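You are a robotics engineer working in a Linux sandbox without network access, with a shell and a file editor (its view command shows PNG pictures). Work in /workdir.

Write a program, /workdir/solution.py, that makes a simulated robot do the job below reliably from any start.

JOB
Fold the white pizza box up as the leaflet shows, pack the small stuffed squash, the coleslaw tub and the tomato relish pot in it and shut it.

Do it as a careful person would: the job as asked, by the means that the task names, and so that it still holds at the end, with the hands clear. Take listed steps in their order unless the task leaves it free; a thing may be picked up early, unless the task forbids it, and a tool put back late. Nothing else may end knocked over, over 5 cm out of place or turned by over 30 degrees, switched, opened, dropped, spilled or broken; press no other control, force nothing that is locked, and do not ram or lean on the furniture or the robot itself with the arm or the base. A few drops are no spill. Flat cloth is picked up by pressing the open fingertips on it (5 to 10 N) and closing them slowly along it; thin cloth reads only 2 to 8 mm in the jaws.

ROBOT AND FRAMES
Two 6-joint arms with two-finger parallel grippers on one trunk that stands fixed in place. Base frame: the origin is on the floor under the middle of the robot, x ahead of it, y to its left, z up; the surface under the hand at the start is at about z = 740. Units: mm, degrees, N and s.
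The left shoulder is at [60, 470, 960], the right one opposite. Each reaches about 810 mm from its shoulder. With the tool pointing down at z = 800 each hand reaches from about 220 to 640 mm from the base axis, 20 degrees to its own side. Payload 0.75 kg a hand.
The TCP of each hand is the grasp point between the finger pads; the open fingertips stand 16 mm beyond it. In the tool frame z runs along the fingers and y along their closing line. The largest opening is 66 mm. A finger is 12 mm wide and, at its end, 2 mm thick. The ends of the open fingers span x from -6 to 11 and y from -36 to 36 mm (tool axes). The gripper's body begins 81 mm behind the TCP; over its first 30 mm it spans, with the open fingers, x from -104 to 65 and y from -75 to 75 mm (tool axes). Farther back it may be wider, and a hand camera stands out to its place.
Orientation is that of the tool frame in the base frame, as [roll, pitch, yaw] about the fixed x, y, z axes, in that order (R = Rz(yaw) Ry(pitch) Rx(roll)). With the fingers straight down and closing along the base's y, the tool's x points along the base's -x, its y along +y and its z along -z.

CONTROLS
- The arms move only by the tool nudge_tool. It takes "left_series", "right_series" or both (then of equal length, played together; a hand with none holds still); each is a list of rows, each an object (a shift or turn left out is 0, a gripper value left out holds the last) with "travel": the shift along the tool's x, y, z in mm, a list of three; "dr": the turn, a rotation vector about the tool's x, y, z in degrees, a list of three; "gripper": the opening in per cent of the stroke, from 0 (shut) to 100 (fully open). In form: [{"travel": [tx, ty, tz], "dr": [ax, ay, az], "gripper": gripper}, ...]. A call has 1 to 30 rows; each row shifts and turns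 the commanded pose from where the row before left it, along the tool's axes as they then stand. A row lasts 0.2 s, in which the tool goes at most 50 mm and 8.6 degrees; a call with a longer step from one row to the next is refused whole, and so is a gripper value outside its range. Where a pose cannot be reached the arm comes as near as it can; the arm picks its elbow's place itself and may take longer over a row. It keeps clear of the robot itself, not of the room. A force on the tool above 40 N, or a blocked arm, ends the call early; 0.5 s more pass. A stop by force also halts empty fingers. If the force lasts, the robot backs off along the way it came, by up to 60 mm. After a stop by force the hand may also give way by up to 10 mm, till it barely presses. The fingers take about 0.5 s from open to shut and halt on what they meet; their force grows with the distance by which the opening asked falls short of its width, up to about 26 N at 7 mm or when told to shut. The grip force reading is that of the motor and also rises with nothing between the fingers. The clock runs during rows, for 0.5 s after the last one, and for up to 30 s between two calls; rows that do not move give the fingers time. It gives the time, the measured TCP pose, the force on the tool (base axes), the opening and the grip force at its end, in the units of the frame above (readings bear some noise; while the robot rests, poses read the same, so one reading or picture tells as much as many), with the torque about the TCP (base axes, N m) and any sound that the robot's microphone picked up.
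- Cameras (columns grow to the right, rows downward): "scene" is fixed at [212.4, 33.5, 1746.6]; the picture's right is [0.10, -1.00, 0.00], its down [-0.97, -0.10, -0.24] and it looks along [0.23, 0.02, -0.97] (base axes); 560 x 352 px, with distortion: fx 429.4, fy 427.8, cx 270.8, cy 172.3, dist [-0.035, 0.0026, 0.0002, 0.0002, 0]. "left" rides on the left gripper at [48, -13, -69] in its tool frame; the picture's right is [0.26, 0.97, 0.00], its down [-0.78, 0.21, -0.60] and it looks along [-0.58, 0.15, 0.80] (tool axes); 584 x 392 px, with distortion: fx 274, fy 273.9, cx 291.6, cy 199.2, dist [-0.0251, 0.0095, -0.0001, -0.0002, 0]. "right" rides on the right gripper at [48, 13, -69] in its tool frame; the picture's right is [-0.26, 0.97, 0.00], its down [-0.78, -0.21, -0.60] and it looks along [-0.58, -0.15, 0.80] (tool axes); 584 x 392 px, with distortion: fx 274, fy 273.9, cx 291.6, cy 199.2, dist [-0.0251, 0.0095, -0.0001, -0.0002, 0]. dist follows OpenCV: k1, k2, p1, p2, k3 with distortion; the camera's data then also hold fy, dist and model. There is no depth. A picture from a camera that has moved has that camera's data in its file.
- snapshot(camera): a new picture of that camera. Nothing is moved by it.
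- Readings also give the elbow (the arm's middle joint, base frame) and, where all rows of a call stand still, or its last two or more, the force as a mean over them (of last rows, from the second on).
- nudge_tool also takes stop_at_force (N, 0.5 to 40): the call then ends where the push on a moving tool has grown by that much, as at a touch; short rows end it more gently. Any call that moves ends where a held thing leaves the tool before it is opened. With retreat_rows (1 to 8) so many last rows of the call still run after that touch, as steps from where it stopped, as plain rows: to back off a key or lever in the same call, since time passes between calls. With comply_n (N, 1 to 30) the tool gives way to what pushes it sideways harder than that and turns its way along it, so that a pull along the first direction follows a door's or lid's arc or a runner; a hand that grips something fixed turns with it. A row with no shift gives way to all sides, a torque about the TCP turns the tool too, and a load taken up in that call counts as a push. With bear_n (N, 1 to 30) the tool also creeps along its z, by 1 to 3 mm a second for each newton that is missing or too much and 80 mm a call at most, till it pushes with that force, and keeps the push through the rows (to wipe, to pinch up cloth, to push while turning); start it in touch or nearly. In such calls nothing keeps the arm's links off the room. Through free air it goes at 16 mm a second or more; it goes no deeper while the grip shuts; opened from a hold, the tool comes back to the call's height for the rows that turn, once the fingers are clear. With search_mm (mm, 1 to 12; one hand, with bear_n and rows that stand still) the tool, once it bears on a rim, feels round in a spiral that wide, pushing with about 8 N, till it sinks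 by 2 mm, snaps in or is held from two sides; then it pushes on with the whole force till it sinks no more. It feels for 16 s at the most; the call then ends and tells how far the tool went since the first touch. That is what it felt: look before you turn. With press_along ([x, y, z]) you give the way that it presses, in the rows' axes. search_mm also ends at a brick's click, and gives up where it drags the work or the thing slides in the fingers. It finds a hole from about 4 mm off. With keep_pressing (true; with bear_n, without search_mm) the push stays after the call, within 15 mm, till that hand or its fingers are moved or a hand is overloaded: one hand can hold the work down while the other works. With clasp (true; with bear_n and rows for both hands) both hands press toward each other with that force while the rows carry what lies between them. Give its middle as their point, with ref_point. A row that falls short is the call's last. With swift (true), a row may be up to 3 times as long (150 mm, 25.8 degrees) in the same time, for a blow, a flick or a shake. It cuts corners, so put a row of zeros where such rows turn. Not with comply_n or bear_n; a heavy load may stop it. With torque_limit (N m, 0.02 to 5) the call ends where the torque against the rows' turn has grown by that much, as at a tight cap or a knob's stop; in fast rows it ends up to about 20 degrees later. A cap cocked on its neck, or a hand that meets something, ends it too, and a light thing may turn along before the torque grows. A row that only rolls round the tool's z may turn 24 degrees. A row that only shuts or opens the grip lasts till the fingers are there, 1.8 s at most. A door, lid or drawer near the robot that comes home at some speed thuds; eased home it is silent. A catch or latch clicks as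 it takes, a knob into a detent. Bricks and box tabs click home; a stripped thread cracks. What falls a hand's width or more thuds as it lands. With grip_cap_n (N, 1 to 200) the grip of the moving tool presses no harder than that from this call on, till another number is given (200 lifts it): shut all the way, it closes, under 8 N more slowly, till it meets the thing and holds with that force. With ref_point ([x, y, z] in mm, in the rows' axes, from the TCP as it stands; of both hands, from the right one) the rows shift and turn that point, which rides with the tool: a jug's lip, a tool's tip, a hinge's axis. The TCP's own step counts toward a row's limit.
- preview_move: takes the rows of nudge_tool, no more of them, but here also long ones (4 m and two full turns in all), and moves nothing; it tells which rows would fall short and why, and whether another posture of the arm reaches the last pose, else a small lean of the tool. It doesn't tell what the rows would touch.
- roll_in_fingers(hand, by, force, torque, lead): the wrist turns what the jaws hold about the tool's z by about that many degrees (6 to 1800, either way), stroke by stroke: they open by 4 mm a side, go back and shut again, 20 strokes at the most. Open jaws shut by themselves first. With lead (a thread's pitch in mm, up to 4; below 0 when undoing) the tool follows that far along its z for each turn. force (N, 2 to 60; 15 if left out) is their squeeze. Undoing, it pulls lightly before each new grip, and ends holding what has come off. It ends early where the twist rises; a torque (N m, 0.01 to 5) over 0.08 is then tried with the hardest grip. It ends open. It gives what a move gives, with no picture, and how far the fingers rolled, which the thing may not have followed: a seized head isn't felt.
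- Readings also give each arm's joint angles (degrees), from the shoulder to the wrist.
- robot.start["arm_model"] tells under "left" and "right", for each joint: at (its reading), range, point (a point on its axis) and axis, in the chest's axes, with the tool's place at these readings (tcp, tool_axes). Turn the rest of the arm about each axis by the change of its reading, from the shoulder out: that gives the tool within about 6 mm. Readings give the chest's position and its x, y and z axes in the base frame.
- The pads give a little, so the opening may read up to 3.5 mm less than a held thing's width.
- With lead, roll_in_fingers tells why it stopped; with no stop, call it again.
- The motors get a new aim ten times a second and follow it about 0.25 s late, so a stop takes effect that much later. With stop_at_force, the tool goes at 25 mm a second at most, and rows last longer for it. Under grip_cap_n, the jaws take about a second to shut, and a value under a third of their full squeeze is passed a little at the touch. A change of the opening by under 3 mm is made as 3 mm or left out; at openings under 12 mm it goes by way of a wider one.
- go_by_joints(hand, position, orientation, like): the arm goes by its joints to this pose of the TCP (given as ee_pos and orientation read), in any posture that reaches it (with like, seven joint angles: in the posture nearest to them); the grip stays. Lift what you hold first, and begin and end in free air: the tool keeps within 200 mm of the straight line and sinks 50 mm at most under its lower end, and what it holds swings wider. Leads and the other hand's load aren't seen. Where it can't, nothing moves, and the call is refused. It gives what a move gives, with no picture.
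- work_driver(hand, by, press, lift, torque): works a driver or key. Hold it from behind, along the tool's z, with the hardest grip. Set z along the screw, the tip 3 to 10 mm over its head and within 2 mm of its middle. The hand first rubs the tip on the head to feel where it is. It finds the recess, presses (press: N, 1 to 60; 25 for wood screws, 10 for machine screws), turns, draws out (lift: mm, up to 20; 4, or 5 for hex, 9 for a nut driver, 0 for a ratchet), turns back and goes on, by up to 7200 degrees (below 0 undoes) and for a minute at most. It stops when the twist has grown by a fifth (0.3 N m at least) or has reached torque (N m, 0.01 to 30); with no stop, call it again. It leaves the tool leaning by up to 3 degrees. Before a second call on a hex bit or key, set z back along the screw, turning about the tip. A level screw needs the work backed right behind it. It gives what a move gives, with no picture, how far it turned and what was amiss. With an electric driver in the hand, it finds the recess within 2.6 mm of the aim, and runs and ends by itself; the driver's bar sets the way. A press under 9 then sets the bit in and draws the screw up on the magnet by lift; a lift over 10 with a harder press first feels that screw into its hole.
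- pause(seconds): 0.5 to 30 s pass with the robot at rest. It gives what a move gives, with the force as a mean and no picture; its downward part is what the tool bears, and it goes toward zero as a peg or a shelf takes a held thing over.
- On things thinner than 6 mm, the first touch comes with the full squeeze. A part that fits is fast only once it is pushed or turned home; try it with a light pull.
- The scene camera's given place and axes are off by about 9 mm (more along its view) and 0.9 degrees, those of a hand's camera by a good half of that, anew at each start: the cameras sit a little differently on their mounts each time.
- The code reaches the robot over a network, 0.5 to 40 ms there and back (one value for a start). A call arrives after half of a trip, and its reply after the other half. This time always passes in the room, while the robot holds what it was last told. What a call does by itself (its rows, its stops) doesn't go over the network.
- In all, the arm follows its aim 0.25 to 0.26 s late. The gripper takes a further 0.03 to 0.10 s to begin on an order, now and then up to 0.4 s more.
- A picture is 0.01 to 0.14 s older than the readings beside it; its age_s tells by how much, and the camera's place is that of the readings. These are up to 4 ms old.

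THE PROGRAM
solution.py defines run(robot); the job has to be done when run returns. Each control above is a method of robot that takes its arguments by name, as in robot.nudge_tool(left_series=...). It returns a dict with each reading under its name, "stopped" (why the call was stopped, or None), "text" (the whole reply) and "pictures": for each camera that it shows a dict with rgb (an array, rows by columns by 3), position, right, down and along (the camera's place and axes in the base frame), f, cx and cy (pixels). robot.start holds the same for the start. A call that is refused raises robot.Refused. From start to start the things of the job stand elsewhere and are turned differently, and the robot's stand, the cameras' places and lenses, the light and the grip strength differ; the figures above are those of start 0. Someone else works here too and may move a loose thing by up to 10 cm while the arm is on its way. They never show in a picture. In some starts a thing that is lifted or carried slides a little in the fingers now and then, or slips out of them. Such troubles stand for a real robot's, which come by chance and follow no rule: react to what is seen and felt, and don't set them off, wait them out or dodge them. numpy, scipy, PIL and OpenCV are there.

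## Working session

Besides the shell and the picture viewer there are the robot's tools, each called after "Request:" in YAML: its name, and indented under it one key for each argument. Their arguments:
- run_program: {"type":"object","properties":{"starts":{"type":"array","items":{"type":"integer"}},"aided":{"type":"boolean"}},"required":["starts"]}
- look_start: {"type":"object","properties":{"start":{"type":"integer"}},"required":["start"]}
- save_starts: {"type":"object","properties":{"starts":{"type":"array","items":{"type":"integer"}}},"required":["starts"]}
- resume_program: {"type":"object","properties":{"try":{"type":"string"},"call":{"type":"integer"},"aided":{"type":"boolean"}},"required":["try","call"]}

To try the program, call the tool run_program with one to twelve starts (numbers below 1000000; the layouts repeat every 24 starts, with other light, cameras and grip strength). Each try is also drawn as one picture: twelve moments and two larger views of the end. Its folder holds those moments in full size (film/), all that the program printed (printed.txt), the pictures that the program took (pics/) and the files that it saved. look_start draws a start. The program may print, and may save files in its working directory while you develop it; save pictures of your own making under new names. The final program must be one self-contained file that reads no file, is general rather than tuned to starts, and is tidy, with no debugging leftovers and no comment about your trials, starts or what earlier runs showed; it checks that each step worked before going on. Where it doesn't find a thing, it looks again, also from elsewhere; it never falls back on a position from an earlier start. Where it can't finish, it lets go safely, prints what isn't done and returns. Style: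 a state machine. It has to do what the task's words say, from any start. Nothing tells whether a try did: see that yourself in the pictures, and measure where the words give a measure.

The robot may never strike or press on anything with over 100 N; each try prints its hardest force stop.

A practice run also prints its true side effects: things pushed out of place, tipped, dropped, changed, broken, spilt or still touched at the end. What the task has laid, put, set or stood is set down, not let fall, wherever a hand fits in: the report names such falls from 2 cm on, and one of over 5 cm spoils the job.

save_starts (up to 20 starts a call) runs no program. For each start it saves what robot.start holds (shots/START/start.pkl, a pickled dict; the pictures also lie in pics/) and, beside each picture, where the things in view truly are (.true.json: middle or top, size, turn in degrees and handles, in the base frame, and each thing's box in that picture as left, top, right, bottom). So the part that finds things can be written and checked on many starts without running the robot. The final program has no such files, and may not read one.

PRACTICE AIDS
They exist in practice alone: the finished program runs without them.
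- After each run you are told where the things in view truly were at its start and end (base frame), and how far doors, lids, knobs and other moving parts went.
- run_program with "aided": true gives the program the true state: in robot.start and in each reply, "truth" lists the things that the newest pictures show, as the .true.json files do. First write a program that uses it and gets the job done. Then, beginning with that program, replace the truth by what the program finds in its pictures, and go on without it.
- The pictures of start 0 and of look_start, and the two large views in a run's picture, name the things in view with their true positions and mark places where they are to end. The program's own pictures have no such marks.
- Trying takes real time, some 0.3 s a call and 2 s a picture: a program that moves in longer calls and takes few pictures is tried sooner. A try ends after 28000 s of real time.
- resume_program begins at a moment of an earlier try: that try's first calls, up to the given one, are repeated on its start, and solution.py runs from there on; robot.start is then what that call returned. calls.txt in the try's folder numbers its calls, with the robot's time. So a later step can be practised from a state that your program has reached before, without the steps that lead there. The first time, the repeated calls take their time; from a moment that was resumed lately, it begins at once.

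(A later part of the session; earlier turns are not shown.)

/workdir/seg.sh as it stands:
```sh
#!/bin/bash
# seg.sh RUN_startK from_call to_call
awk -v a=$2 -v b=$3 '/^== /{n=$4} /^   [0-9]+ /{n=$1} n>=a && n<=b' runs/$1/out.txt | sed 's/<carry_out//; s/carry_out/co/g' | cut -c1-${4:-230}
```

```bash
cd /workdir; cat src/f_work.py
```

```text
# ---------------------------------------------------------------- the workplace

# Doubts for a look: of the box's place and yaw, and of the camera's height and tilt.
HELD, NUDGED, LOST = (6, 2, .5, .5), (14, 4, 2, .5), (50, 14, 2, .5)
FROM_ABOVE = (14, 4, 10, 1), (110, 24, 10, 1)
ENOUGH, AMPLE = 25, 50  # mm to spare
BOARD = 10
TABLE_MIDDLE = vec(480, 40, TABLE)
# Places for a look at the box: heading from the arm's own, distance, height, tilt and roll.
VIEWPOINTS = ((30, 130, 170, -10, 0), (-30, 100, 170, -10, 0), (90, 100, 150, 0, 0), (40, 0, 95, 0, -35), (-50, 0, 95, 0, 35),
              (-90, 60, 150, 0, 0), (0, 160, 130, 15, 0), (30, 170, 140, 20, -20), (0, 130, 100, 25, 25),
              (-30, 170, 140, 20, 20), (-15, 130, 100, 25, -25), (0, 210, 180, 0, 0), (15, 220, 160, 5, -25))


class Step:
    """Something to do to the box. For planning it names its hands' key waypoints, by side, in the box's frame."""
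    side = 1  # of the hand that begins
    keys = more_keys = {}
    spots = ()  # where fingertips bear, which has to be on the table
    DRIFTS = (0,)  # of the box toward its back

    def margin(self, work, places):
        margins = [work.room.leeway(work.hands[side], ways, places) for side, ways in (*self.keys.items(), *self.more_keys.items())]
        if self.spots:
            margins.append(work.room.footing(self.spots, places) + 12)
        return np.min(margins, 0)


class Drag(Step):
    """Press on the middle of the flat blank and draw it over the table."""
    PRESS, STEERS = 9, False

    def __init__(self, heading, tilt=0):
        self.way, self.effort = Way(vec(0, -72, CARD), lean(heading, tilt)), 190 + 10 * tilt
        self.keys, self.spots = {1: [self.way]}, [self.way.point]

    def carry(self, work, path):
        hand = work.right
        work.approach(hand, self.way.shifted(Z * 80))
        work.glide(hand, work.placed([self.way.shifted(Z * 8)]))
        work.touch(hand, self.way._replace(push=-Z * self.PRESS))
        onward = unit(np.gradient([box.centre for box in path], axis=0) + 1e-6)
        work.move(hand, [self.way.placed(box)._replace(push=self.PRESS * (.45 * pull - Z)) for box, pull in zip(path, onward)], step=25)
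        work.box = path[-1]
        work.withdraw(hand, [self.way, self.way.shifted(Z * 80)])


class Slide(Step):
    """Pinch a wall that stands and steer the box by it."""
    STEERS = True

    def __init__(self, side, point, across):
        self.side, self.way, self.effort = side, Way(point, frame(-Z, across), 24), 130 if side > 0 else 500
        self.keys = {side: [self.way, self.way.shifted(Z * 60)]}

    def carry(self, work, path):
        hand, above = work.hands[self.side], self.way.shifted(Z * 60)._replace(width=OPEN)
        pinched = self.way._replace(width=4, grip=0)
        work.approach(hand, above)
        work.home_in(hand, work.placed([self.way.shifted(Z * 34)]), within=2.5)
        work.glide(hand, work.placed([self.way]))
        work.move(hand, work.placed([pinched] * 3), grip_cap_n=200)
        if 1 < hand.opening < 12:
            work.move(hand, [pinched.shifted(Z).placed(box) for box in path], step=25)
            work.box = path[-1]
        work.withdraw(hand, [self.way.shifted(Z)] * 2 + [self.way.shifted(Z * 34), above])


class Workplace(Body):
    """The robot together with what it knows of the box and the room."""

    def __init__(self, robot):
        super().__init__(robot)
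        self.box = Box(vec(420, -150, TABLE), 0)
        self.room = self.scene_camera = None
        self.setbacks = 0  # in a row; each leads to another of the options for a step
        self.items, self.packed, self.misses = {}, {}, []  # foods on the table, where packed ones stood, false sightings

    # -- seeing

    def scene_view(self, picture):
        given = vec(*picture["position"]), squared_up(np.array([picture[k] for k in ("right", "down", "along")]).T)
        return View(picture, *(self.scene_camera or given), self.box.centre)

    @staticmethod
    def hand_view(hand, picture, joints=None):
        (tcp, axes), (eye, lens) = hand.pose(joints), hand.camera
        return View(picture, tcp + axes @ eye, axes @ lens, tcp)

    def fit(self, view, doubts):
        """The best fit to a view, searched for ever more widely until one is convincing; None without a good one."""
        raised = CARRIED @ np.abs(self.box.angles) > 8
        expected, fits = self.box._replace(doubts=np.maximum(self.box.doubts, np.where(raised, 2, .7))), []
        for doubt in doubts:
            fits.append(locate(view, expected, doubt))
            if fits[-1].good() and fits[-1].share > .75:
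                break
        return max((fit for fit in fits if fit.good()), key=lambda fit: fit.score, default=None)

    def see(self, hand, doubts=(NUDGED, LOST)):
        """Bring the box, and the hand's height and tilt, up to date from its camera; tells whether that worked."""
        view = self.hand_view(hand, self.picture(hand.name))
        fit = self.fit(view, doubts)
        if fit:
            self.box = fit.box
            hand.raised(fit.view.pivot[2] - view.pivot[2])
            hand.twist = fit.view.axes @ view.axes.T @ hand.twist
        return fit

    def align(self, hand):
        """Make a hand agree with the other one about where the box is."""
        known = self.box
        if self.see(hand):
            tcp = hand.pose()[0]
            apart = known.at(*self.box.local(tcp)) - tcp
            if norm(apart) > 15:
                raise Setback("the box was not where it had been")
            hand.amends, hand.twist = hand.amends + apart, known.axes @ self.box.axes.T @ hand.twist
            self.box = self.box._replace(centre=known.centre, yaw=known.yaw)

    def decide(self, hand, shapes):
        """Of the shapes that the box may now have, take the one that the pictures bear out best."""
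        self.box = shapes[0]
        for way in [None, *itertools.islice(self.viewpoints(hand, max(map(self.ceiling, shapes))), 3)]:
            if way:
                self.travel(hand, way, max(map(self.ceiling, shapes)))
            view, fits = self.hand_view(hand, self.picture(hand.name)), []
            for self.box in shapes:
                fits.append(self.fit(view, [NUDGED]))
            best = max(filter(None, fits), key=lambda fit: fit.score, default=None)
            if best and best.share > .72 and best.score > 25:
                self.box = best.box
                return
        self.box = shapes[0]
        self.find(hand)

    def see_from_above(self):
        """Look for the box with the fixed camera, with both hands out of the way."""
        self.park(self.hands.values(), self.ceiling())
        picture = self.picture("scene")
        return self.fit(self.scene_view(picture), FROM_ABOVE), picture

    def moved_meanwhile(self):
        """Glance at the box from above, with the hands where they are; tells whether it is somewhere else now."""
        fit = self.fit(self.scene_view(self.picture("scene")), FROM_ABOVE)
        moved = fit and fit.share > .7 and (norm(fit.box.centre - self.box.centre) > 12 or abs(fit.box.yaw - self.box.yaw) > 6)
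        if moved:
            self.box = self.box._replace(centre=fit.box.centre, yaw=fit.box.yaw)
        return moved

    def viewpoints(self, hand, top=0):
        """Waypoints from which a hand sees the box from different sides, with its wrist in different postures."""
        target = self.box.at(0, -30, 0)
        bearing, top = atand(*(target - SHOULDER[hand.side])[1::-1]), max(top, self.ceiling())
        for swing, back, height, tilt, roll in VIEWPOINTS:
            heading = bearing + swing * hand.side
            ahead = vec(cosd(heading), sind(heading), 0)
            way = Way(target - back * ahead + Z * max(height, top + 10), turn(ahead * roll * hand.side) @ lean(heading, tilt))
            clear = self.room is None or self.room.clearance(hull_of(way)).min() > 15
            if clear and hand.spare(way.tcp()[None], way.axes[None]) > 8 and way.point[0] > PLATFORM_FRONT + 50:
                yield way

    def find(self, hand, unsure=()):
        """Look for the box from other viewpoints, then from above, until it is found and these creases are known."""
        for way in itertools.islice(self.viewpoints(hand), 3):
            self.travel(hand, way, self.ceiling())
            if self.see(hand) and all(self.box.doubts[panel] < 4 for panel in unsure):
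                return
        fit = self.see_from_above()[0]
        if not fit:
            self.box = self.box._replace(doubts=np.where(self.box.angles > 5, np.maximum(self.box.doubts, 8), 2))
            raise Setback("the box is not to be seen")
        self.box = fit.box

    def spot(self, hand, item):
        """Look for a food with a hand's camera near where it stood, and note where it stands."""
        view = self.hand_view(hand, self.picture(hand.name))
        return self.note(view, self.seek(view, item.food, item.foot, 120))

    def seek(self, view, food, near=TABLE_MIDDLE, reach=400):
        """The likeliest place of a food, other than where another one stands or where it was sought in vain."""
        taken = ([self.box.at(*other.packed().foot) for other in self.packed if other != food]
                 + [item.foot for other, item in self.items.items() if other != food])
        return Spotter(view, food).best(vec(*near[:2], TABLE + BOARD), reach, self.misses + taken, self.box)

    def note(self, view, item):
        """Take a likely sighting as known, standing in the box, on the bare table or on the board."""
        if item.score < item.food.likely:
            return None
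        around = view.pixels(item.seated(TABLE).foot + Spotter.ROUND * (item.food.width / 2 + 12))
        bare = np.mean(view.sample(view.green, around[None]) > .55) > .4
        self.items[item.food] = item.seated(TABLE + (CARD if self.box.holds(item.foot) else 0 if bare else BOARD))
        return self.items[item.food]

    def lose(self, food):
        self.items.pop(food, None)

    def doubt(self, item):
        """Take a sighting to have been false, and look afresh for all the food."""
        self.items, self.misses = {}, self.misses + [item.foot]

    def check_packing(self):
        """From above, a food that shows better elsewhere than in its place is not packed after all."""
        self.park(self.hands.values(), self.ceiling())
        view = self.scene_view(self.picture("scene"))
        for food in list(self.packed):
            item, in_place = self.seek(view, food), self.seek(view, food, self.box.at(*food.packed().foot), 24)
            if not self.box.holds(item.foot) and item.score > in_place.score + .15 and self.note(view, item):
                del self.packed[food]

    def find_food(self, foods):
        """Look for these foods from above, then with the hands' cameras across the table."""
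        self.park(self.hands.values(), self.ceiling())
        view = self.scene_view(self.picture("scene"))
        for food in foods:
            self.note(view, self.seek(view, food))
        for side, heading, far in ((-1, -50, 370), (-1, -25, 370), (-1, -40, 270), (-1, -65, 450), (1, 55, 400), (1, 25, 370)):
            if all(food in self.items for food in foods):
                return
            hand, ahead = self.hands[side], vec(cosd(heading), sind(heading), 0)
            self.park([self.hands[-side]], self.ceiling())
            self.travel(hand, Way(SHOULDER[side] + far * ahead + Z * 30, lean(heading, -10)), 250)
            view = self.hand_view(hand, self.picture(hand.name))
            for food in foods:
                if food not in self.items:
                    self.note(view, self.seek(view, food, SHOULDER[side] + (far + 110) * ahead, 260))
        if any(food not in self.items for food in foods):
            self.misses = []
            raise Setback("some of the food is not to be seen")

    # -- calibration

    def survey(self):
        """Find the blank, calibrate the right arm and the fixed camera on it, and map the table."""
        self.scene_camera = None
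        before = self.see_from_above()[0]
        if not before:
            self.box = self.box.moved(self.box.axes @ vec(0, 40, 0))
            self.find(self.right)
            raise Setback("the box is not to be seen from above")
        self.box = before.box
        views = self.calibrate(self.right) + [self.look_behind()]
        known, self.box = self.box, before.box
        after, picture = self.see_from_above()
        if not after or norm(after.box.centre - before.box.centre) > 6:
            raise Setback("the box was moved")
        view, self.box = after.view.carried(after.box, known), known
        self.scene_camera = view.eye, view.axes
        self.room = Room(known, views + [view, self.scene_view(self.robot.start["pictures"]["scene"])])

    def look_behind(self):
        """A view of the table beyond the lid, where the fixed camera's picture may end."""
        hand, target = self.right, self.box.at(30, -480, 0)
        heading = np.clip(atand(*(target - SHOULDER[1])[1::-1]), -50, 0)
        self.travel(hand, Way(target + vec(-130 * cosd(heading), -130 * sind(heading), 250), lean(heading, -10)), 200)
        return self.hand_view(hand, self.picture(hand.name))

    def calibrate(self, hand):
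        """Find a camera's mount and its arm's joint offsets from pictures of the box. Returns their views."""
        shots = []
        for way in itertools.islice(self.viewpoints(hand), 6):
            self.travel(hand, way, max(self.ceiling(), 95))
            shots.append((hand.joints, self.picture(hand.name)))
        agreed, camera = max((camera_mount(hand.side, picture) for _, picture in shots),
                             key=lambda result: result[0], default=(0, None))
        if agreed < .7:
            raise Setback(f"the {hand.name} fingers are not to be made out")
        hand.camera, sightings = camera, []
        for joints, picture in shots:
            view = self.hand_view(hand, picture, joints)
            expected = self.box._replace(doubts=np.minimum(self.box.doubts, 1.5))
            fit = max((locate(view.nudged(0, tilt), expected, (16, 3, 6, 3))
                       for tilt in itertools.product((-4, 0, 4), repeat=2)), key=lambda fit: fit.score)
            fit = refine(fit.view, fit.box._replace(angles=expected.angles, doubts=expected.doubts / 2), fit.box,
                         (30, 10, 30, 10), (4, 3, 2))
            if fit.good():
                sightings.append((joints, fit))
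        if len(sightings) < 3:
            raise Setback(f"the {hand.name} camera does not show the box well enough")
        self.box = hand.calibrate(sightings, self.box, known=self.room is not None)
        return [fit.view.carried(fit.box, self.box) for _, fit in sightings]

    # -- working at the box

    def placed(self, ways):
        return [way.placed(self.box) for way in ways]

    def enlist(self, side):
        """Have a hand calibrated, and the other one out of its way."""
        self.park([self.hands[-side]], self.ceiling())
        if not self.hands[side].calibrated:
            self.calibrate(self.hands[side])

    def ceiling(self, box=None):
        """A height at which the fingertips pass over the box and the food."""
        return max(75, outline_of(box or self.box)[:, 2].max() + 22)

    def approach(self, hand, way):
        """Take a hand to a waypoint over the box and look there."""
        aimed = way.placed(self.box)
        self.travel(hand, aimed, self.ceiling())
        if not self.see(hand):
            self.find(hand)
            self.travel(hand, aimed, self.ceiling())
        if norm(way.placed(self.box).point - aimed.point) > 22:
            raise Setback("the box was not where it had been")

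    def withdraw(self, hand, ways, bent=()):
        """Leave the box along the waypoints and look at what has become of it, and of these creases."""
        ways = self.placed(ways)
        if not self.move(hand, ways + ways[-1:], free=True):
            self.glide(hand, ways[-1:] * 2)
        if not self.see(hand) or any(self.box.doubts[panel] > 4 for panel in bent):
            self.find(hand, bent)

    def expect(self, panel, angle, beside=()):
        """Allow for a crease having been bent to rest at about this angle, or less, and for its neighbours yielding."""
        before = self.box.angles[panel]
        self.box = self.box.bent(panel, (before + 3 * angle) / 4, 4 + .4 * abs(angle - before))
        for other in beside:
            self.box = self.box.bent(other, self.box.angles[other], 5)

    def touch(self, hand, way):
        """Press a fingertip on the card at a waypoint, which tells the hand's true height."""
        way = way.placed(self.box)
        self.move(hand, [way._replace(push=NOWHERE), way])
        hand.raised(way.point[2] - hand.tip(way.finger)[2])

    # -- planning

    def margins(self, options, places):
        return np.array([step.margin(self, places) for step in options])

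    def scope(self, options, places):
        """The options' margins, with room for the box itself to drift."""
        berths = [self.room.berth(self.box, places, drift) + (2 if drift else 14) for drift in options[0].DRIFTS]
        return np.minimum(self.margins(options, places), np.min(berths, 0))

    def choose(self, tasks, later=()):
        """A step that has room for one of the tasks, each a list of options. The box is moved if there is none."""
        for _ in range(4):
            margins = [self.scope(options, Places.of(self.box))[:, 0] for options in tasks]
            best = max(margin.max() for margin in margins)
            if best >= ENOUGH or not self.make_room(tasks, later, best):
                break
        if best < 0:
            return None
        options, margin = next(pair for pair in zip(tasks, margins) if pair[1].max() >= min(best, ENOUGH))
        ranked = [index for index in np.argsort(-np.minimum(margin, AMPLE), kind="stable") if margin[index] >= min(best, ENOUGH)]
        return options[ranked[self.setbacks % len(ranked)]]

    def carriers(self):
        """The ways in which the box can be moved in its present shape."""
        angles = self.box.angles
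        walls = [(vec(sx * (SIDE_X + 27 * cosd(angles[side])), y, 28), X) for sx, side in SIDES.items()
                 if angles[side] > 65 for y in ((40,) if angles[BACK] > 15 else (0, -40, 40))]
        if front_locked(self.box):
            walls += [(vec(x, WALL_Y - 3, 28), Y) for x in (-10, -55)]
        slides = [Slide(side, point, across * way_round) for side in self.hands for point, across in walls for way_round in (1, -1)]
        return slides + [Drag(heading) for heading in (90, 0, -90) if angles[BACK] < 15] + [Drag(45, 33)] * (not walls)

    def make_room(self, tasks, later, margin):
        """Move the box toward where the tasks have more room than this margin; tells whether there is such a place."""
        carriers = self.carriers()
        places = Places.around(self.box, any(carrier.STEERS for carrier in carriers))
        berth = self.room.berth(self.box, places)
        passable = berth > min(0, berth[0] - 3)
        places, berth = places.some(passable), berth[passable]
        count = len(berth)
        effort, previous = self.roads(carriers, places)
        now, afterwards = ([np.clip(self.scope(options, places).max(0), -20, AMPLE) for options in group]
                           for group in (tasks, later))
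        best = np.max(now, 0)
        remote = np.maximum(norm((places.centres - (400, -170, TABLE)) * (1.5, 1, 1)) - 130, 0)
        worth = (2 * best + .3 * sum(now) + .25 * sum(afterwards) + .5 * np.minimum(berth, 30)
                 - .035 * effort[:count] - .12 * remote)
        worth[(best < max(margin, 0) + 6) | (berth < 0)] = -np.inf
        if not np.isfinite(worth.max()):
            return False
        nodes = [worth.argmax()]
        while previous[nodes[0]] > 0:
            nodes.insert(0, previous[nodes[0]])
        leg = places.some(np.array(list(itertools.takewhile(lambda node: node >= count, nodes))) % count)
        for values in (*leg, *leg):
            values[1:-1] = (values[:-2] + values[1:-1] + values[2:]) / 3
        carrier = carriers[nodes[0] // count - 1]
        self.enlist(carrier.side)
        carrier.carry(self, [self.box._replace(centre=centre, yaw=yaw) for centre, yaw in zip(*leg)])
        return True

    def roads(self, carriers, places):
        """The least effort to get the box to each place, and the way there. Each carrier adds a layer of nodes."""
        count, (a, b, apart) = len(places.yaws), places.neighbours()
        links = []
        for layer, (carrier, margin) in enumerate(zip(carriers, self.margins(carriers, places)), 1):
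            strain, held = 1 + np.clip(30 - margin, 0, 25) / 10, np.flatnonzero(margin > 8)
            road = (margin[a] > 8) & (margin[b] > 8) & (carrier.STEERS | (np.abs(places.yaws[a] - places.yaws[b]) < 1))
            links += [(held, held + layer * count, carrier.effort + 30 * strain[held]),
                      (a[road] + layer * count, b[road] + layer * count, 1 + (apart * (strain[a] + strain[b]) / 2)[road])]
        first, second, effort = map(np.concatenate, zip(*links))
        graph = csr_matrix((effort, (first, second)), shape=(count * (len(carriers) + 1),) * 2)
        return csgraph.dijkstra(graph, directed=False, indices=0, return_predecessors=True)
```

```bash
cd /workdir; ./seg.sh 099_start27 375 456 200
```

```text
   376 home_in:408<land r e [-1.7 3.6 -0.2] tip [76.5 -203.6 13.6] F [-5.3 -1.3 0.9] op 66.0/0 box 449,-77 -3
   377 home_in:412<land r e [1.6 0.3 -0.2] tip [79.7 -206.7 13.8] F [-5.2 -1.8 1.3] op 66.0/0 box 449,-77 -3
   378 home_in:412<land r e [-2.3 -1.9 -5.0] tip [75.8 -209.0 9.0] F [7.2 3.8 -2.5] op 66.0/0 box 449,-77 -3
   379 rock:1539<land r e [-1.5 -1.2 0.3] tip [76.9 -208.2 8.1] F [-2.0 -1.1 23.5] op 65.4/0 box 449,-77 -3
   380 rock:1541<land r e [-3.0 -1.5 -0.8] tip [75.2 -208.1 2.5] F [5.9 2.3 12.2] op 65.4/0 box 449,-77 -3
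  LOOK 77 right 24 0.88 blur 1.3 moved [0.4 1.7] -0.2 err [1.4 1.1] 0.2 rise 0.1 [0.2 0.1] 0.0s
   382 land:1530 r e [-0.7 -2.9 0.1] tip [75.3 -208.4 2.8] F [4.5 -0.2 24.6] op 64.5/0 box 449,-77 -3
   383 bend:1557 r e [-0.2 -3.1 -0.0] tip [76.1 -208.4 2.7] F [11.6 3.3 25.9] op 64.2/10 box 448,-77 -3
   384 bend:1558 r e [-5.0 -3.6 -0.9] tip [74.3 -208.9 2.6] F [-0.7 -1.6 25.0] op 57.4/0 box 447,-77 -3
   385 bend:1558 r e [-6.5 -3.3 -1.6] tip [73.8 -208.7 2.9] F [1.7 0.1 21.4] op 53.0/0 box 447,-77 -3
   386 bend:1558 r e [-7.0 -3.4 -2.1] tip [73.7 -208.8 3.1] F [-0.7 -0.0 22.6] op 48.7/0 box 447,-77 -3
   387 straighten:1587 r e [-2.4 -2.1 -0.3] tip [74.9 -208.3 2.6] F [-5.2 -3.1 22.9] op 66.0/1 box 447,-77 -3
   388 withdraw:1336 r e [2.5 -0.8 -3.1] tip [71.9 -208.5 84.6] F [-0.3 -0.2 -1.1] op 65.7/0 box 451,-75 -3
  LOOK 78 right 81 0.83 blur 1.1 moved [1.9 -0.9] -0.1 err [1.4 -1.9] 0.1 rise -0.4 [-0.4 -0.1] fwg 10(0)~3.3 0.3s
== bend_flaps call 389 t 612 cpu 29 angles ns=90 fs=90 nfe=89 ffe=89 nbe=95 fbe=101 fw=90 wt=83 iw=95 fwg=10
 STEP Stroke {'crease': 'fwg', 'finger': -1, 'middle': array([97.3, -207.0, 2.8])} margin 34 at [452.3 -77.0] -3 cpu 0.0
   390 travel:430<approach r e [-0.5 -1.5 0.5] tip [83.1 -210.1 78.3] F [-5.1 -1.4 0.2] op 65.7/0 box 451,-75 -3
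  LOOK 79 right 77 0.81 blur 1.0 moved [-0.3 -0.3] 0.2 err [1.2 -2.2] 0.3 rise 0.5 [-0.0 -0.1] fwg 11(0)~2.2 0.1s
   392 home_in:408<land r e [-2.4 0.4 2.8] tip [75.7 -208.3 16.4] F [-5.3 -2.0 1.5] op 65.7/0 box 451,-75 -3
   393 home_in:412<land r e [0.5 0.9 -0.9] tip [78.6 -208.1 12.8] F [-5.9 -2.1 1.0] op 65.7/0 box 451,-75 -3
   394 rock:1539<land r e [2.0 1.1 0.9] tip [80.4 -207.8 8.6] F [0.9 -0.7 25.8] op 64.8/0 box 451,-75 -3
   395 rock:1541<land r e [-0.5 0.6 -0.3] tip [77.6 -208.2 3.0] F [7.2 3.2 13.7] op 65.1/0 box 451,-75 -3
  LOOK 80 right 16 0.71 blur 1.6 moved [0.2 -0.6] -0.4 err [1.4 -2.8] -0.0 rise 0.2 [0.3 0.0] fwg 10(0)~1.9 0.0s
   397 land:1530 r e [-0.6 2.0 0.2] tip [78.9 -207.9 2.9] F [4.7 0.9 24.6] op 64.2/0 box 450,-75 -3
   398 bend:1557 r e [0.3 1.8 0.0] tip [78.4 -208.1 2.9] F [10.3 2.9 20.6] op 61.1/8 box 450,-75 -3
   399 bend:1558 r e [-4.2 1.5 -1.1] tip [76.7 -207.5 2.8] F [-1.3 -0.7 27.5] op 50.5/0 box 450,-76 -3
   400 bend:1558 r e [-4.7 1.5 -1.3] tip [76.1 -207.2 3.2] F [-0.1 0.4 22.7] op 46.2/0 box 450,-76 -3
   401 bend:1558 r e [-3.8 1.9 -1.3] tip [76.2 -206.6 3.2] F [-7.4 -1.2 26.9] op 41.2/0 box 450,-76 -3
   403 straighten:1587 r e [-0.2 4.3 0.0] tip [78.4 -205.3 2.8] F [-4.5 -1.0 22.6] op 66.0/0 box 450,-76 -3
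   404 withdraw:1336 r e [1.4 1.4 -0.8] tip [73.1 -208.5 87.1] F [-0.6 0.4 -3.7] op 65.7/0 box 453,-75 -3
  LOOK 81 right 88 0.83 blur 1.0 moved [1.7 0.5] 0.7 err [1.1 -2.4] 0.7 rise -0.0 [-0.3 0.2] fwg 14(0)~3.1 0.4s
== bend_flaps call 405 t 634 cpu 30 angles ns=90 fs=90 nfe=89 ffe=89 nbe=95 fbe=102 fw=90 wt=83 iw=95 fwg=14
 STEP Stroke {'crease': 'fwg', 'finger': -1, 'middle': array([97.3, -207.0, 2.8])} margin 34 at [454.0 -77.5] -2 cpu 0.0
   406 travel:430<approach r e [0.6 1.1 1.6] tip [85.8 -207.6 79.3] F [-6.1 -1.8 -0.6] op 65.7/0 box 453,-75 -3
  LOOK 82 right 80 0.81 blur 1.0 moved [0.4 0.1] 0.1 err [1.5 -2.3] 0.7 rise -0.1 [-0.0 -0.2] iw 94(99)~1.5 fwg 14(0)~2.1 0.1s
   408 home_in:408<land r e [0.5 3.9 -0.1] tip [80.3 -204.6 13.7] F [-5.5 -2.4 0.7] op 65.7/0 box 453,-75 -3
   409 home_in:412<land r e [-2.1 -1.7 -4.1] tip [77.6 -210.0 10.1] F [7.9 2.9 -2.1] op 65.7/0 box 453,-75 -3
   410 home_in:412<land r e [1.1 -1.1 -0.6] tip [81.0 -209.5 13.1] F [3.2 1.2 -2.6] op 65.7/0 box 453,-75 -3
   411 rock:1539<land r e [1.1 -1.9 0.7] tip [81.0 -210.2 8.2] F [4.3 1.5 17.9] op 65.7/0 box 453,-75 -3
   412 rock:1541<land r e [-0.9 -2.7 -0.0] tip [79.2 -210.9 3.0] F [7.7 1.2 12.8] op 65.1/0 box 453,-75 -3
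  LOOK 83 right FAILED box 453,-75 -3
   414 land:1530 r e [-0.7 -2.7 -0.1] tip [79.3 -211.0 2.4] F [4.3 -0.1 23.7] op 64.5/0 box 453,-75 -3
   415 bend:1557 r e [-0.1 -2.8 0.1] tip [79.2 -211.0 2.7] F [7.4 1.3 21.8] op 60.8/9 box 453,-75 -3
   416 bend:1558 r e [-6.4 -3.1 -1.6] tip [78.1 -210.4 2.6] F [-2.9 -1.5 25.6] op 47.1/0 box 452,-76 -3
   417 bend:1558 r e [-6.2 -3.0 -2.4] tip [77.4 -210.1 2.8] F [0.6 -0.3 20.0] op 42.5/0 box 452,-76 -3
   418 bend:1558 r e [-3.6 -2.4 -1.3] tip [76.6 -209.4 2.9] F [-0.5 0.6 23.7] op 40.3/0 box 453,-76 -3
   420 straighten:1587 r e [-1.2 -0.1 -0.2] tip [79.1 -208.0 2.3] F [-2.9 -2.8 22.9] op 66.0/1 box 452,-76 -3
   421 withdraw:1336 r e [-0.0 -2.4 -4.7] tip [73.4 -210.9 82.9] F [-0.0 0.6 -2.8] op 65.7/0 box 455,-75 -3
  LOOK 84 right 85 0.83 blur 1.1 moved [2.4 0.6] -0.1 err [1.9 -1.8] 0.7 rise 0.2 [-0.0 -0.2] iw 93(99)~1.6 fwg 15(0)~3.1 0.4s
PRINT bend flaps: the card did not come up
   423 let_go:447<run r e [0.8 -2.1 -1.8] tip [107.0 -210.2 186.2] F [0.3 1.5 -1.5] op 65.7/0 box 455,-75 -3
== bend_flaps call 423 t 660 cpu 31 angles ns=90 fs=90 nfe=89 ffe=89 nbe=95 fbe=102 fw=91 wt=84 iw=93 fwg=15
 STEP Stroke {'crease': 'fwg', 'finger': -1, 'middle': array([97.3, -232.0, 2.8])} margin 30 at [456.8 -76.9] -2 cpu 0.0
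   424 travel:430<approach r e [-0.6 -1.3 1.5] tip [85.7 -233.9 79.0] F [0.2 1.0 2.1] op 65.7/0 box 455,-75 -3
  LOOK 85 right 66 0.78 blur 0.8 moved [-0.7 1.0] 0.1 err [1.2 -0.8] 0.8 rise 1.4 [-0.0 -0.2] iw 93(99)~1.7 fwg 12(0)~2.0 0.1s
   426 home_in:408<land r e [4.1 2.5 -1.5] tip [84.0 -229.3 12.2] F [-6.1 -2.0 1.2] op 65.7/0 box 455,-75 -3
   427 home_in:412<land r e [-3.2 -1.1 -4.2] tip [76.6 -233.1 10.1] F [6.1 2.5 -3.1] op 65.7/0 box 455,-75 -3
   428 home_in:412<land r e [1.0 -0.2 1.5] tip [80.9 -231.6 15.0] F [2.2 -0.1 -1.4] op 65.7/0 box 455,-75 -3
   429 rock:1539<land r e [-0.4 -1.3 0.8] tip [79.5 -232.9 8.2] F [8.0 2.8 15.8] op 66.0/1 box 455,-75 -3
   430 rock:1541<land r e [-3.2 -2.5 0.3] tip [76.8 -234.1 3.2] F [6.5 2.7 12.5] op 65.4/0 box 455,-75 -3
  LOOK 86 right 18 0.68 blur 0.7 moved [-1.4 -0.6] 0.3 err [-0.2 -1.5] 1.1 rise 0.2 [0.2 -0.1] iw 93(99)~2.0 fwg 10(0)~1.6 0.0s
   432 land:1530 r e [-1.4 -2.4 0.5] tip [77.3 -234.0 2.9] F [5.0 0.5 23.9] op 64.5/0 box 454,-75 -3
   433 bend:1557 r e [-1.3 -2.5 0.4] tip [77.0 -234.2 3.0] F [6.1 1.0 25.0] op 63.2/6 box 454,-75 -3
   434 bend:1558 r e [-7.2 -3.0 -0.7] tip [76.3 -234.7 3.0] F [2.4 -0.1 22.9] op 52.1/0 box 452,-75 -3
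   435 bend:1558 r e [-8.0 -2.5 -2.2] tip [75.3 -234.3 3.4] F [-3.1 -0.1 22.5] op 43.7/0 box 453,-75 -3
   436 bend:1558 r e [-5.3 -2.2 -1.1] tip [74.9 -233.5 3.1] F [-5.3 -0.6 28.7] op 42.5/0 box 453,-75 -3
   438 straighten:1587 r e [-2.0 0.5 0.5] tip [77.2 -231.9 2.7] F [-1.0 0.1 20.4] op 65.7/0 box 453,-75 -3
   439 withdraw:1336 r e [-2.7 -1.5 -1.1] tip [72.3 -233.5 86.4] F [-0.4 0.9 -1.7] op 66.0/0 box 453,-75 -3
  LOOK 87 right 82 0.83 blur 0.7 moved [-0.5 -0.4] -0.1 err [1.3 -1.8] 1.0 rise 0.1 [-0.1 -0.2] iw 93(99)~1.5 fwg 13(1)~3.2 0.4s
PRINT bend flaps: the card did not come up
   441 let_go:447<run r e [-1.7 -3.6 -0.3] tip [106.2 -234.9 187.6] F [1.3 -0.3 -2.5] op 66.0/0 box 453,-75 -3
== bend_flaps call 441 t 685 cpu 31 angles ns=90 fs=90 nfe=89 ffe=89 nbe=95 fbe=101 fw=90 wt=84 iw=93 fwg=13
 STEP Stroke {'crease': 'fwg', 'finger': -1, 'middle': array([97.3, -257.0, 2.8])} margin 26 at [454.2 -76.8] -2 cpu 0.0
   442 travel:430<approach r e [0.8 -2.1 1.4] tip [88.2 -259.2 79.1] F [1.1 1.1 0.6] op 66.0/0 box 453,-75 -3
  LOOK 88 right 62 0.78 blur 0.9 moved [-0.4 1.5] -0.2 err [0.9 -0.3] 0.8 rise 0.3 [0.3 0.0] iw 92(99)~1.8 fwg 11(1)~2.4 0.1s
   444 home_in:408<land r e [1.3 0.6 0.2] tip [81.3 -255.5 13.6] F [-4.9 -1.6 0.0] op 66.0/0 box 453,-75 -3
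   445 rock:1539<land r e [-0.1 0.1 -0.4] tip [79.9 -256.1 7.5] F [0.7 1.1 20.2] op 65.7/0 box 453,-75 -3
   446 rock:1541<land r e [-1.1 -0.3 -1.1] tip [78.9 -256.2 2.1] F [6.8 1.5 14.2] op 65.4/0 box 453,-75 -3
  LOOK 89 right 27 0.76 blur 0.3 moved [0.2 0.1] 0.0 err [1.1 -0.2] 0.8 rise 0.0 [0.1 -0.2] iw 92(99)~2.0 fwg 7(1)~1.4 0.0s
   448 land:1530 r e [-1.0 -0.2 0.2] tip [78.6 -256.1 2.9] F [2.8 -1.2 25.9] op 64.8/0 box 453,-75 -3
   449 bend:1557 r e [0.2 -0.3 -0.1] tip [79.4 -256.2 2.7] F [5.0 -0.2 27.7] op 62.3/10 box 453,-75 -3
   450 bend:1558 r e [-0.9 -0.8 -0.2] tip [78.1 -255.6 2.7] F [7.6 1.2 22.6] op 61.4/10 fwg=17 box 452,-76 -3
   451 bend:1558 r e [-1.6 -0.6 0.2] tip [77.7 -255.5 2.8] F [6.3 1.2 18.4] op 59.2/9 fwg=34 box 452,-76 -3
   452 bend:1558 r e [0.1 -1.4 -0.2] tip [84.3 -256.5 3.6] F [6.5 1.8 15.5] op 50.2/7 fwg=46 box 450,-76 -3
   453 straighten:1587 r e [2.3 -1.2 0.3] tip [85.9 -256.1 2.6] F [2.6 -0.2 18.3] op 65.1/0 fwg=21 box 449,-76 -3
   454 withdraw:1336 r e [-2.8 -1.4 -3.0] tip [76.1 -256.4 84.7] F [0.3 0.3 -1.6] op 66.0/0 box 449,-76 -3
  LOOK 90 right 63 0.82 blur 0.8 moved [-3.2 -0.4] -0.7 err [1.8 0.6] 0.1 rise -1.1 [-0.2 -0.2] iw 92(98)~1.7 fwg 22(21)~1.7 0.5s
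== bend_flaps call 455 t 706 cpu 32 angles ns=90 fs=90 nfe=89 ffe=89 nbe=95 fbe=100 fw=91 wt=84 iw=92 fwg=22
 STEP Stroke {'crease': 'fwg', 'finger': -1, 'middle': array([97.3, -207.0, 2.8])} margin 35 at [450.8 -75.5] -3 cpu 0.0
   456 travel:430<approach r e [-1.0 1.4 3.2] tip [78.3 -204.9 81.1] F [-5.3 -2.2 0.3] op 66.0/0 box 449,-76 -3
  LOOK 91 right 77 0.80 blur 1.0 moved [-0.3 0.3] 0.1 err [1.5 0.9] 0.3 rise 1.6 [-0.2 -0.1] iw 92(98)~1.8 0.1s
```

```bash
cd /workdir; sed -n '/^class Hand/,$p' src/b_arm.py
```

```text
class Hand:
    """One arm: its readings, its calibration and the rows that take it along waypoints."""

    def __init__(self, name, reading):
        self.name = name
        self.side = 1 if name == "right" else -1
        self.camera = nominal_mount(self.side)
        self.offsets, self.shift = np.zeros(6), NOWHERE
        self.calibrated = False
        self.amends, self.twist = NOWHERE, np.eye(3)  # what the last picture or touch adds to the calibration
        self.caution = 0  # reach that is given up after moves have fallen short
        self.read(reading)
        self.restart()

    def read(self, reading):
        self.reading = (vec(*reading[self.name + "_ee_pos"]),
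                        Rotation.from_euler("xyz", reading[self.name + "_orientation"], degrees=True).as_matrix())
        self.opening = reading[self.name + "_opening"]
        self.force = vec(*reading[self.name + "_contact_force"])
        self.joints = inverse(self.side, *self.reading)

    def restart(self):
        """After a stop the robot takes the measured pose as its command."""
        self.aim = Aim(self.joints, self.reading, self.opening, self.opening)
        self.bias, self.bias_known = np.zeros(6), np.zeros(6, bool)

    def pose(self, joints=None):
        tcp, axes = forward(self.side, (self.joints if joints is None else joints) + self.offsets)
        return tcp + self.shift + self.amends, self.twist @ axes

    def solve(self, tcp, axes):
        return inverse(self.side, tcp - self.shift - self.amends, self.twist.T @ axes) - self.offsets

    def spare(self, tcps, axes):
        """About how many mm the joints have to spare along a row of poses, or along each of many rows."""
        q = self.solve(tcps, axes)
        read_tcps, read_axes = forward(self.side, q)
        spare = np.minimum(np.minimum(q - JOINT_LOW, JOINT_HIGH - q) * [3, 6, 1.7, 2, 2, 2],
                           off_platform(read_tcps[..., None, :] + HULL @ np.swapaxes(read_axes, -1, -2)).min(-1)[..., None] - 2)
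        wrist = q[..., 4] * np.exp(1j * np.radians(q[..., 3]))  # it must not pass through straight between two poses
        bend = np.abs(wrist[..., :-1, None] + np.diff(wrist)[..., None] * [.25, .5, .75]).min((-2, -1), initial=90)
        flips = np.abs(np.diff(q, axis=-2)).max((-2, -1), initial=0) > 150
        return np.minimum(spare.min((-2, -1)), 4 * (bend - JOINT_LOW[4])) - self.caution - 500 * flips

    def within_reach(self, way):
        """The waypoint, drawn toward the shoulder as far as the arm's length demands."""
        inward = unit((SHOULDER[self.side] - way.point) * [1, 1, 0])
        nearer = (way.shifted(inward * by) for by in range(0, 150, 6))
        return next((near for near in nearer if self.solve(near.tcp(), near.axes)[2] > JOINT_LOW[2] + 2), way)

    def raised(self, by):
        """The hand has turned out to be so much higher than was thought."""
        self.amends = self.amends + Z * by

    def tip(self, finger=0):
        tcp, axes = self.pose()
        return tcp + axes @ fingertip(finger, self.opening)

    def here(self):
        """The present aim as a waypoint."""
        tcp, axes = self.pose(self.aim.joints)
        return Way(tcp + axes @ fingertip(0, self.aim.width), axes, self.aim.width,
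                   grip=self.aim.grip if self.aim.grip < self.aim.width - 3 else None)

    def calibrate(self, sightings, box, known):
        """Fit the joints' offsets to pairs of joint readings and fits of a box that lay still. Returns that box.

        Unless its place is known, it is taken to lie where the readings put it on average.
        """
        relative = [(fit.box.local(fit.view.pivot), fit.box.axes.T @ fit.view.axes @ self.camera[1].T, 1 / max(fit.blur, 1.5))
                    for _, fit in sightings]
        read = np.mean([forward(self.side, joints)[0] for joints, _ in sightings], 0)

        def misfit(x):
            there, poses = box.moved(x[9:11], x[11]), [forward(self.side, joints + x[:6]) for joints, _ in sightings]
            errors = [weight * np.append(there.at(*tcp) - pose[0] - x[6:9], 3 * rotvec(there.axes @ axes @ pose[1].T))
                      for (tcp, axes, weight), pose in zip(relative, poses)]
            away = np.mean([tcp for tcp, _ in poses], 0) + x[6:9] - read
            return np.concatenate([*errors, x[:6] / [1.5, 3, 3, 3, 3, 4], x[6:9] / 20, x[9:] * [1, 1, 4] if known else away[:2]])

        result = least_squares(misfit, np.zeros(12), loss="soft_l1", f_scale=1.5)
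        if np.sqrt(np.mean(result.fun[:6 * len(sightings)] ** 2)) > 2.5:
            raise Setback(f"the {self.name} camera's pictures disagree")
        self.offsets, self.shift, self.calibrated = result.x[:6], result.x[6:9], True
        self.amends, self.twist = NOWHERE, np.eye(3)
        return box.moved(result.x[9:11], result.x[11])

    def learn_bias(self, gain=.6):
        """At rest in free air, what the joints lag by beyond their play is added to later commands."""
        if norm(self.force) < 9:
            lag, taken_up = inverse(self.side, *self.aim.sent) - self.joints - self.bias, np.abs(self.aim.play) > .95 * BACKLASH
            play = np.where(taken_up, self.aim.play, np.clip(lag, -BACKLASH, BACKLASH))
            self.bias = self.bias + np.where(self.bias_known, gain, 1) * (lag - play)
            self.bias_known = self.bias_known | taken_up

    def close_in(self):
        """Have the next row drive the joints through their play to the aim."""
        self.learn_bias(1)
        short = self.aim.joints - self.joints
        self.aim = self.aim._replace(play=np.where(np.abs(short) > BACKLASH / 6 + .03, np.sign(short) * BACKLASH, self.aim.play))

    def settle(self, push):
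        """Take the pose that the hand has got to as its aim, and what it was told beyond that as this push."""
        self.aim = self.aim._replace(joints=self.joints, width=self.opening, push=push, sag=sag(self.side, self.joints, push))
        self.bias = inverse(self.side, *self.aim.sent) - self.joints - self.aim.play - self.aim.sag

    def rows(self, ways, step, swing):
        """Rows for the waypoints, each with the aim that holds after it."""
        aim, due, rows = self.aim, self.aim.grip, []
        for way in ways:
            start, (tcp, axes) = aim, self.pose(aim.joints)
            spin, point = rotvec(axes.T @ way.axes), tcp + axes @ fingertip(way.finger, aim.width)
            loaded = np.any(way.push) or np.any(aim.push)
            count = max(norm(way.tcp() - tcp) / step, norm(spin) / swing, norm(way.push - aim.push) / 7,
                        abs(way.width - aim.width) / (11 if loaded else OPEN), 1)
            count = int(np.ceil(count - 1e-6))
            for u in np.arange(1, count + 1) / count:
                target = Way(point + u * (way.point - point), axes @ turn(spin * u),
                             start.width + u * (way.width - start.width), way.finger,
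                             (1 - u) * start.push + u * way.push)
                row, aim = self._row(aim, target)
                aim = self._with_grip(row, aim, due if way.grip is None else way.grip, 3)
                due = target.width if way.grip is None else way.grip
                rows.append((row, aim))
        row = {"travel": [0, 0, 0]}
        aim = self._with_grip(row, aim, due, 2)
        return rows + [(row, aim)] * ("gripper" in row)

    def _row(self, aim, way):
        """One row, with the joints' play and sag under the push added to the command."""
        q = self.solve(way.tcp(), way.axes)
        beyond = np.maximum(JOINT_LOW - q, q - JOINT_HIGH)
        if np.any((beyond > 0) & (beyond > np.maximum(JOINT_LOW - aim.joints, aim.joints - JOINT_HIGH) + .2)):
            raise Setback(f"the {self.name} arm does not reach there")
        give = sag(self.side, q, way.push) if np.any(way.push) else np.zeros(6)
        play = np.clip(aim.play + 1.5 * (q - aim.joints), -BACKLASH, BACKLASH)
        play = np.clip(play + 1.5 * (give - aim.sag), -BACKLASH, BACKLASH)
        tcp, axes = forward(self.side, q + give + play + self.bias)
        sent_tcp, sent_axes = aim.sent
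        travel, spin = sent_axes.T @ (tcp - sent_tcp), rotvec(sent_axes.T @ axes)
        excess = max(1, norm(spin) / 8.5, norm(travel) / 49)
        travel, spin = travel / excess, spin / excess
        sent = sent_tcp + sent_axes @ travel, sent_axes @ turn(spin)
        return {"travel": travel.tolist(), "dr": spin.tolist()}, Aim(q, sent, way.width, aim.grip, play, give, way.push)

    @staticmethod
    def _with_grip(row, aim, opening, least):
        opening = OPEN if opening > OPEN - 3.5 else max(opening, 0)
        if abs(opening - aim.grip) < least:
            return aim
        row["gripper"] = float(100 * opening / OPEN)
        return aim._replace(grip=opening)


class Body:
    """Both hands and the robot's calls."""

    def __init__(self, robot):
        self.robot = robot
        self.left, self.right = Hand("left", robot.start), Hand("right", robot.start)
        self.hands = {-1: self.left, 1: self.right}
        self.heard, self.overloaded = "", False

    def _take(self, reply):
        for hand in self.hands.values():
            hand.read(reply)
        self.overloaded = "force" in (reply["stopped"] or "")
        self.heard += "".join(line for line in reply["text"].splitlines() if line.startswith("heard"))

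    def wait(self, seconds):
        self._take(self.robot.pause(seconds=seconds))

    def picture(self, camera):
        return self.robot.snapshot(camera=camera)["pictures"][camera]

    def go(self, paths, step=35, swing=8, free=False, **options):
        """Take each hand along its waypoints; tells whether the move ran to its end."""
        series = {hand: hand.rows(ways, step, swing) for hand, ways in paths.items()}
        length = max(map(len, series.values()))
        for rows in series.values():
            rows += [({"travel": [0, 0, 0]}, rows[-1][1])] * (length - len(rows))
        for first in range(0, length, 30):
            parts = {hand: rows[first:first + 30] for hand, rows in series.items()}
            reply = self.robot.nudge_tool(**{hand.name + "_series": [row for row, _ in rows]
                                             for hand, rows in parts.items()}, **options)
            self._take(reply)
            for hand, rows in parts.items():
                hand.aim = rows[-1][1]
            fell_short = "out of reach" in reply["text"]
            if reply["stopped"] or fell_short:
                for hand in parts:
                    hand.restart()
                    hand.caution += 4 * fell_short
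                if fell_short:
                    raise Setback("a move fell short")
                return False
        if free:
            for hand in series:
                hand.learn_bias()
        return True

    def move(self, hand, ways, **options):
        return self.go({hand: ways}, **options)

    def bear(self, hand, ways, each=3, **options):
        """Waypoints under load, a few to a call, with the robot keeping up the downward push."""
        for first in range(0, len(ways), each):
            part = ways[first:first + each]
            press = -part[-1].push[2]
            keep = {"bear_n": float(press - 4), "press_along": (-part[len(part) // 2].axes[2]).tolist()}
            if not self.move(hand, part, swing=6, **(keep if press >= 18 and hand.aim.push[2] < -12 else {}), **options):
                return False
        return True

    def glide(self, hand, ways, **options):
        """A move through free air, which nothing should stop."""
        if not self.move(hand, ways, free=True, **options):
            raise Setback(f"the {hand.name} hand met something")

    def home_in(self, hand, ways, within=1.5, **options):
        """Glide along the waypoints and take out what the hand then stands beside the last one."""
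        self.glide(hand, ways, **options)
        for _ in range(2):
            if norm((hand.pose()[0] - ways[-1].tcp()) * [1, 1, .5]) > within and norm(hand.force) < 9:
                hand.close_in()
                self.move(hand, ways[-1:])

    def route(self, hand, way, height):
        """Waypoints up to a height above the table, over by the joints, and down to the waypoint."""
        start = hand.here()
        ends = [hand.within_reach(w.shifted(Z * max(0, TABLE + height - w.point[2]))) for w in (start, way)]
        first, last = (np.clip(hand.solve(w.tcp(), w.axes), JOINT_LOW + 1, JOINT_HIGH - 1) for w in ends)
        ways = []
        for u in np.linspace(0, 1, int(np.abs(last - first).max() / 20) + 2):
            tcp, axes = hand.pose(first + u * (last - first))
            point = tcp + axes @ fingertip(0, 0)
            point[2] = max(point[2], min(ends[0].point[2], ends[1].point[2]) - 5)
            ways.append(hand.within_reach(start._replace(point=point, axes=axes)))
        return ways + [way]

    def travel(self, hand, way, height=80):
        if norm(hand.tip(way.finger) - way.point) > 60:
            hand.amends, hand.twist = NOWHERE, np.eye(3)
        self.glide(hand, self.route(hand, way, height) + [way], step=45)

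    def park(self, hands, height):
        """Draw hands back in front of their shoulders, clear of the work and of the scene camera's view."""
        spots = {hand: Way(vec(330, -540 * hand.side, 990), lean(0, 0)) for hand in hands}
        paths = {hand: self.route(hand, way, height) for hand, way in spots.items() if norm(hand.tip() - way.point) > 40}
        if paths and not self.go(paths, step=45, free=True):
            raise Setback("a hand met something")

    def let_go(self):
        """Open the hands that are down at the work and draw them up out of it."""
        for hand in self.hands.values():
            way = hand.here()._replace(grip=None)
            if way.point[2] < TABLE + 230:
                opened = way._replace(width=min(OPEN, hand.opening + 25))
                back = opened.shifted(-30 * way.axes[:, 2])
                try:
                    self.move(hand, [opened, opened, back, back.shifted(Z * 70), back.shifted(Z * 70)._replace(width=OPEN)], step=20)
                except (Setback, self.robot.Refused):
                    hand.restart()
```

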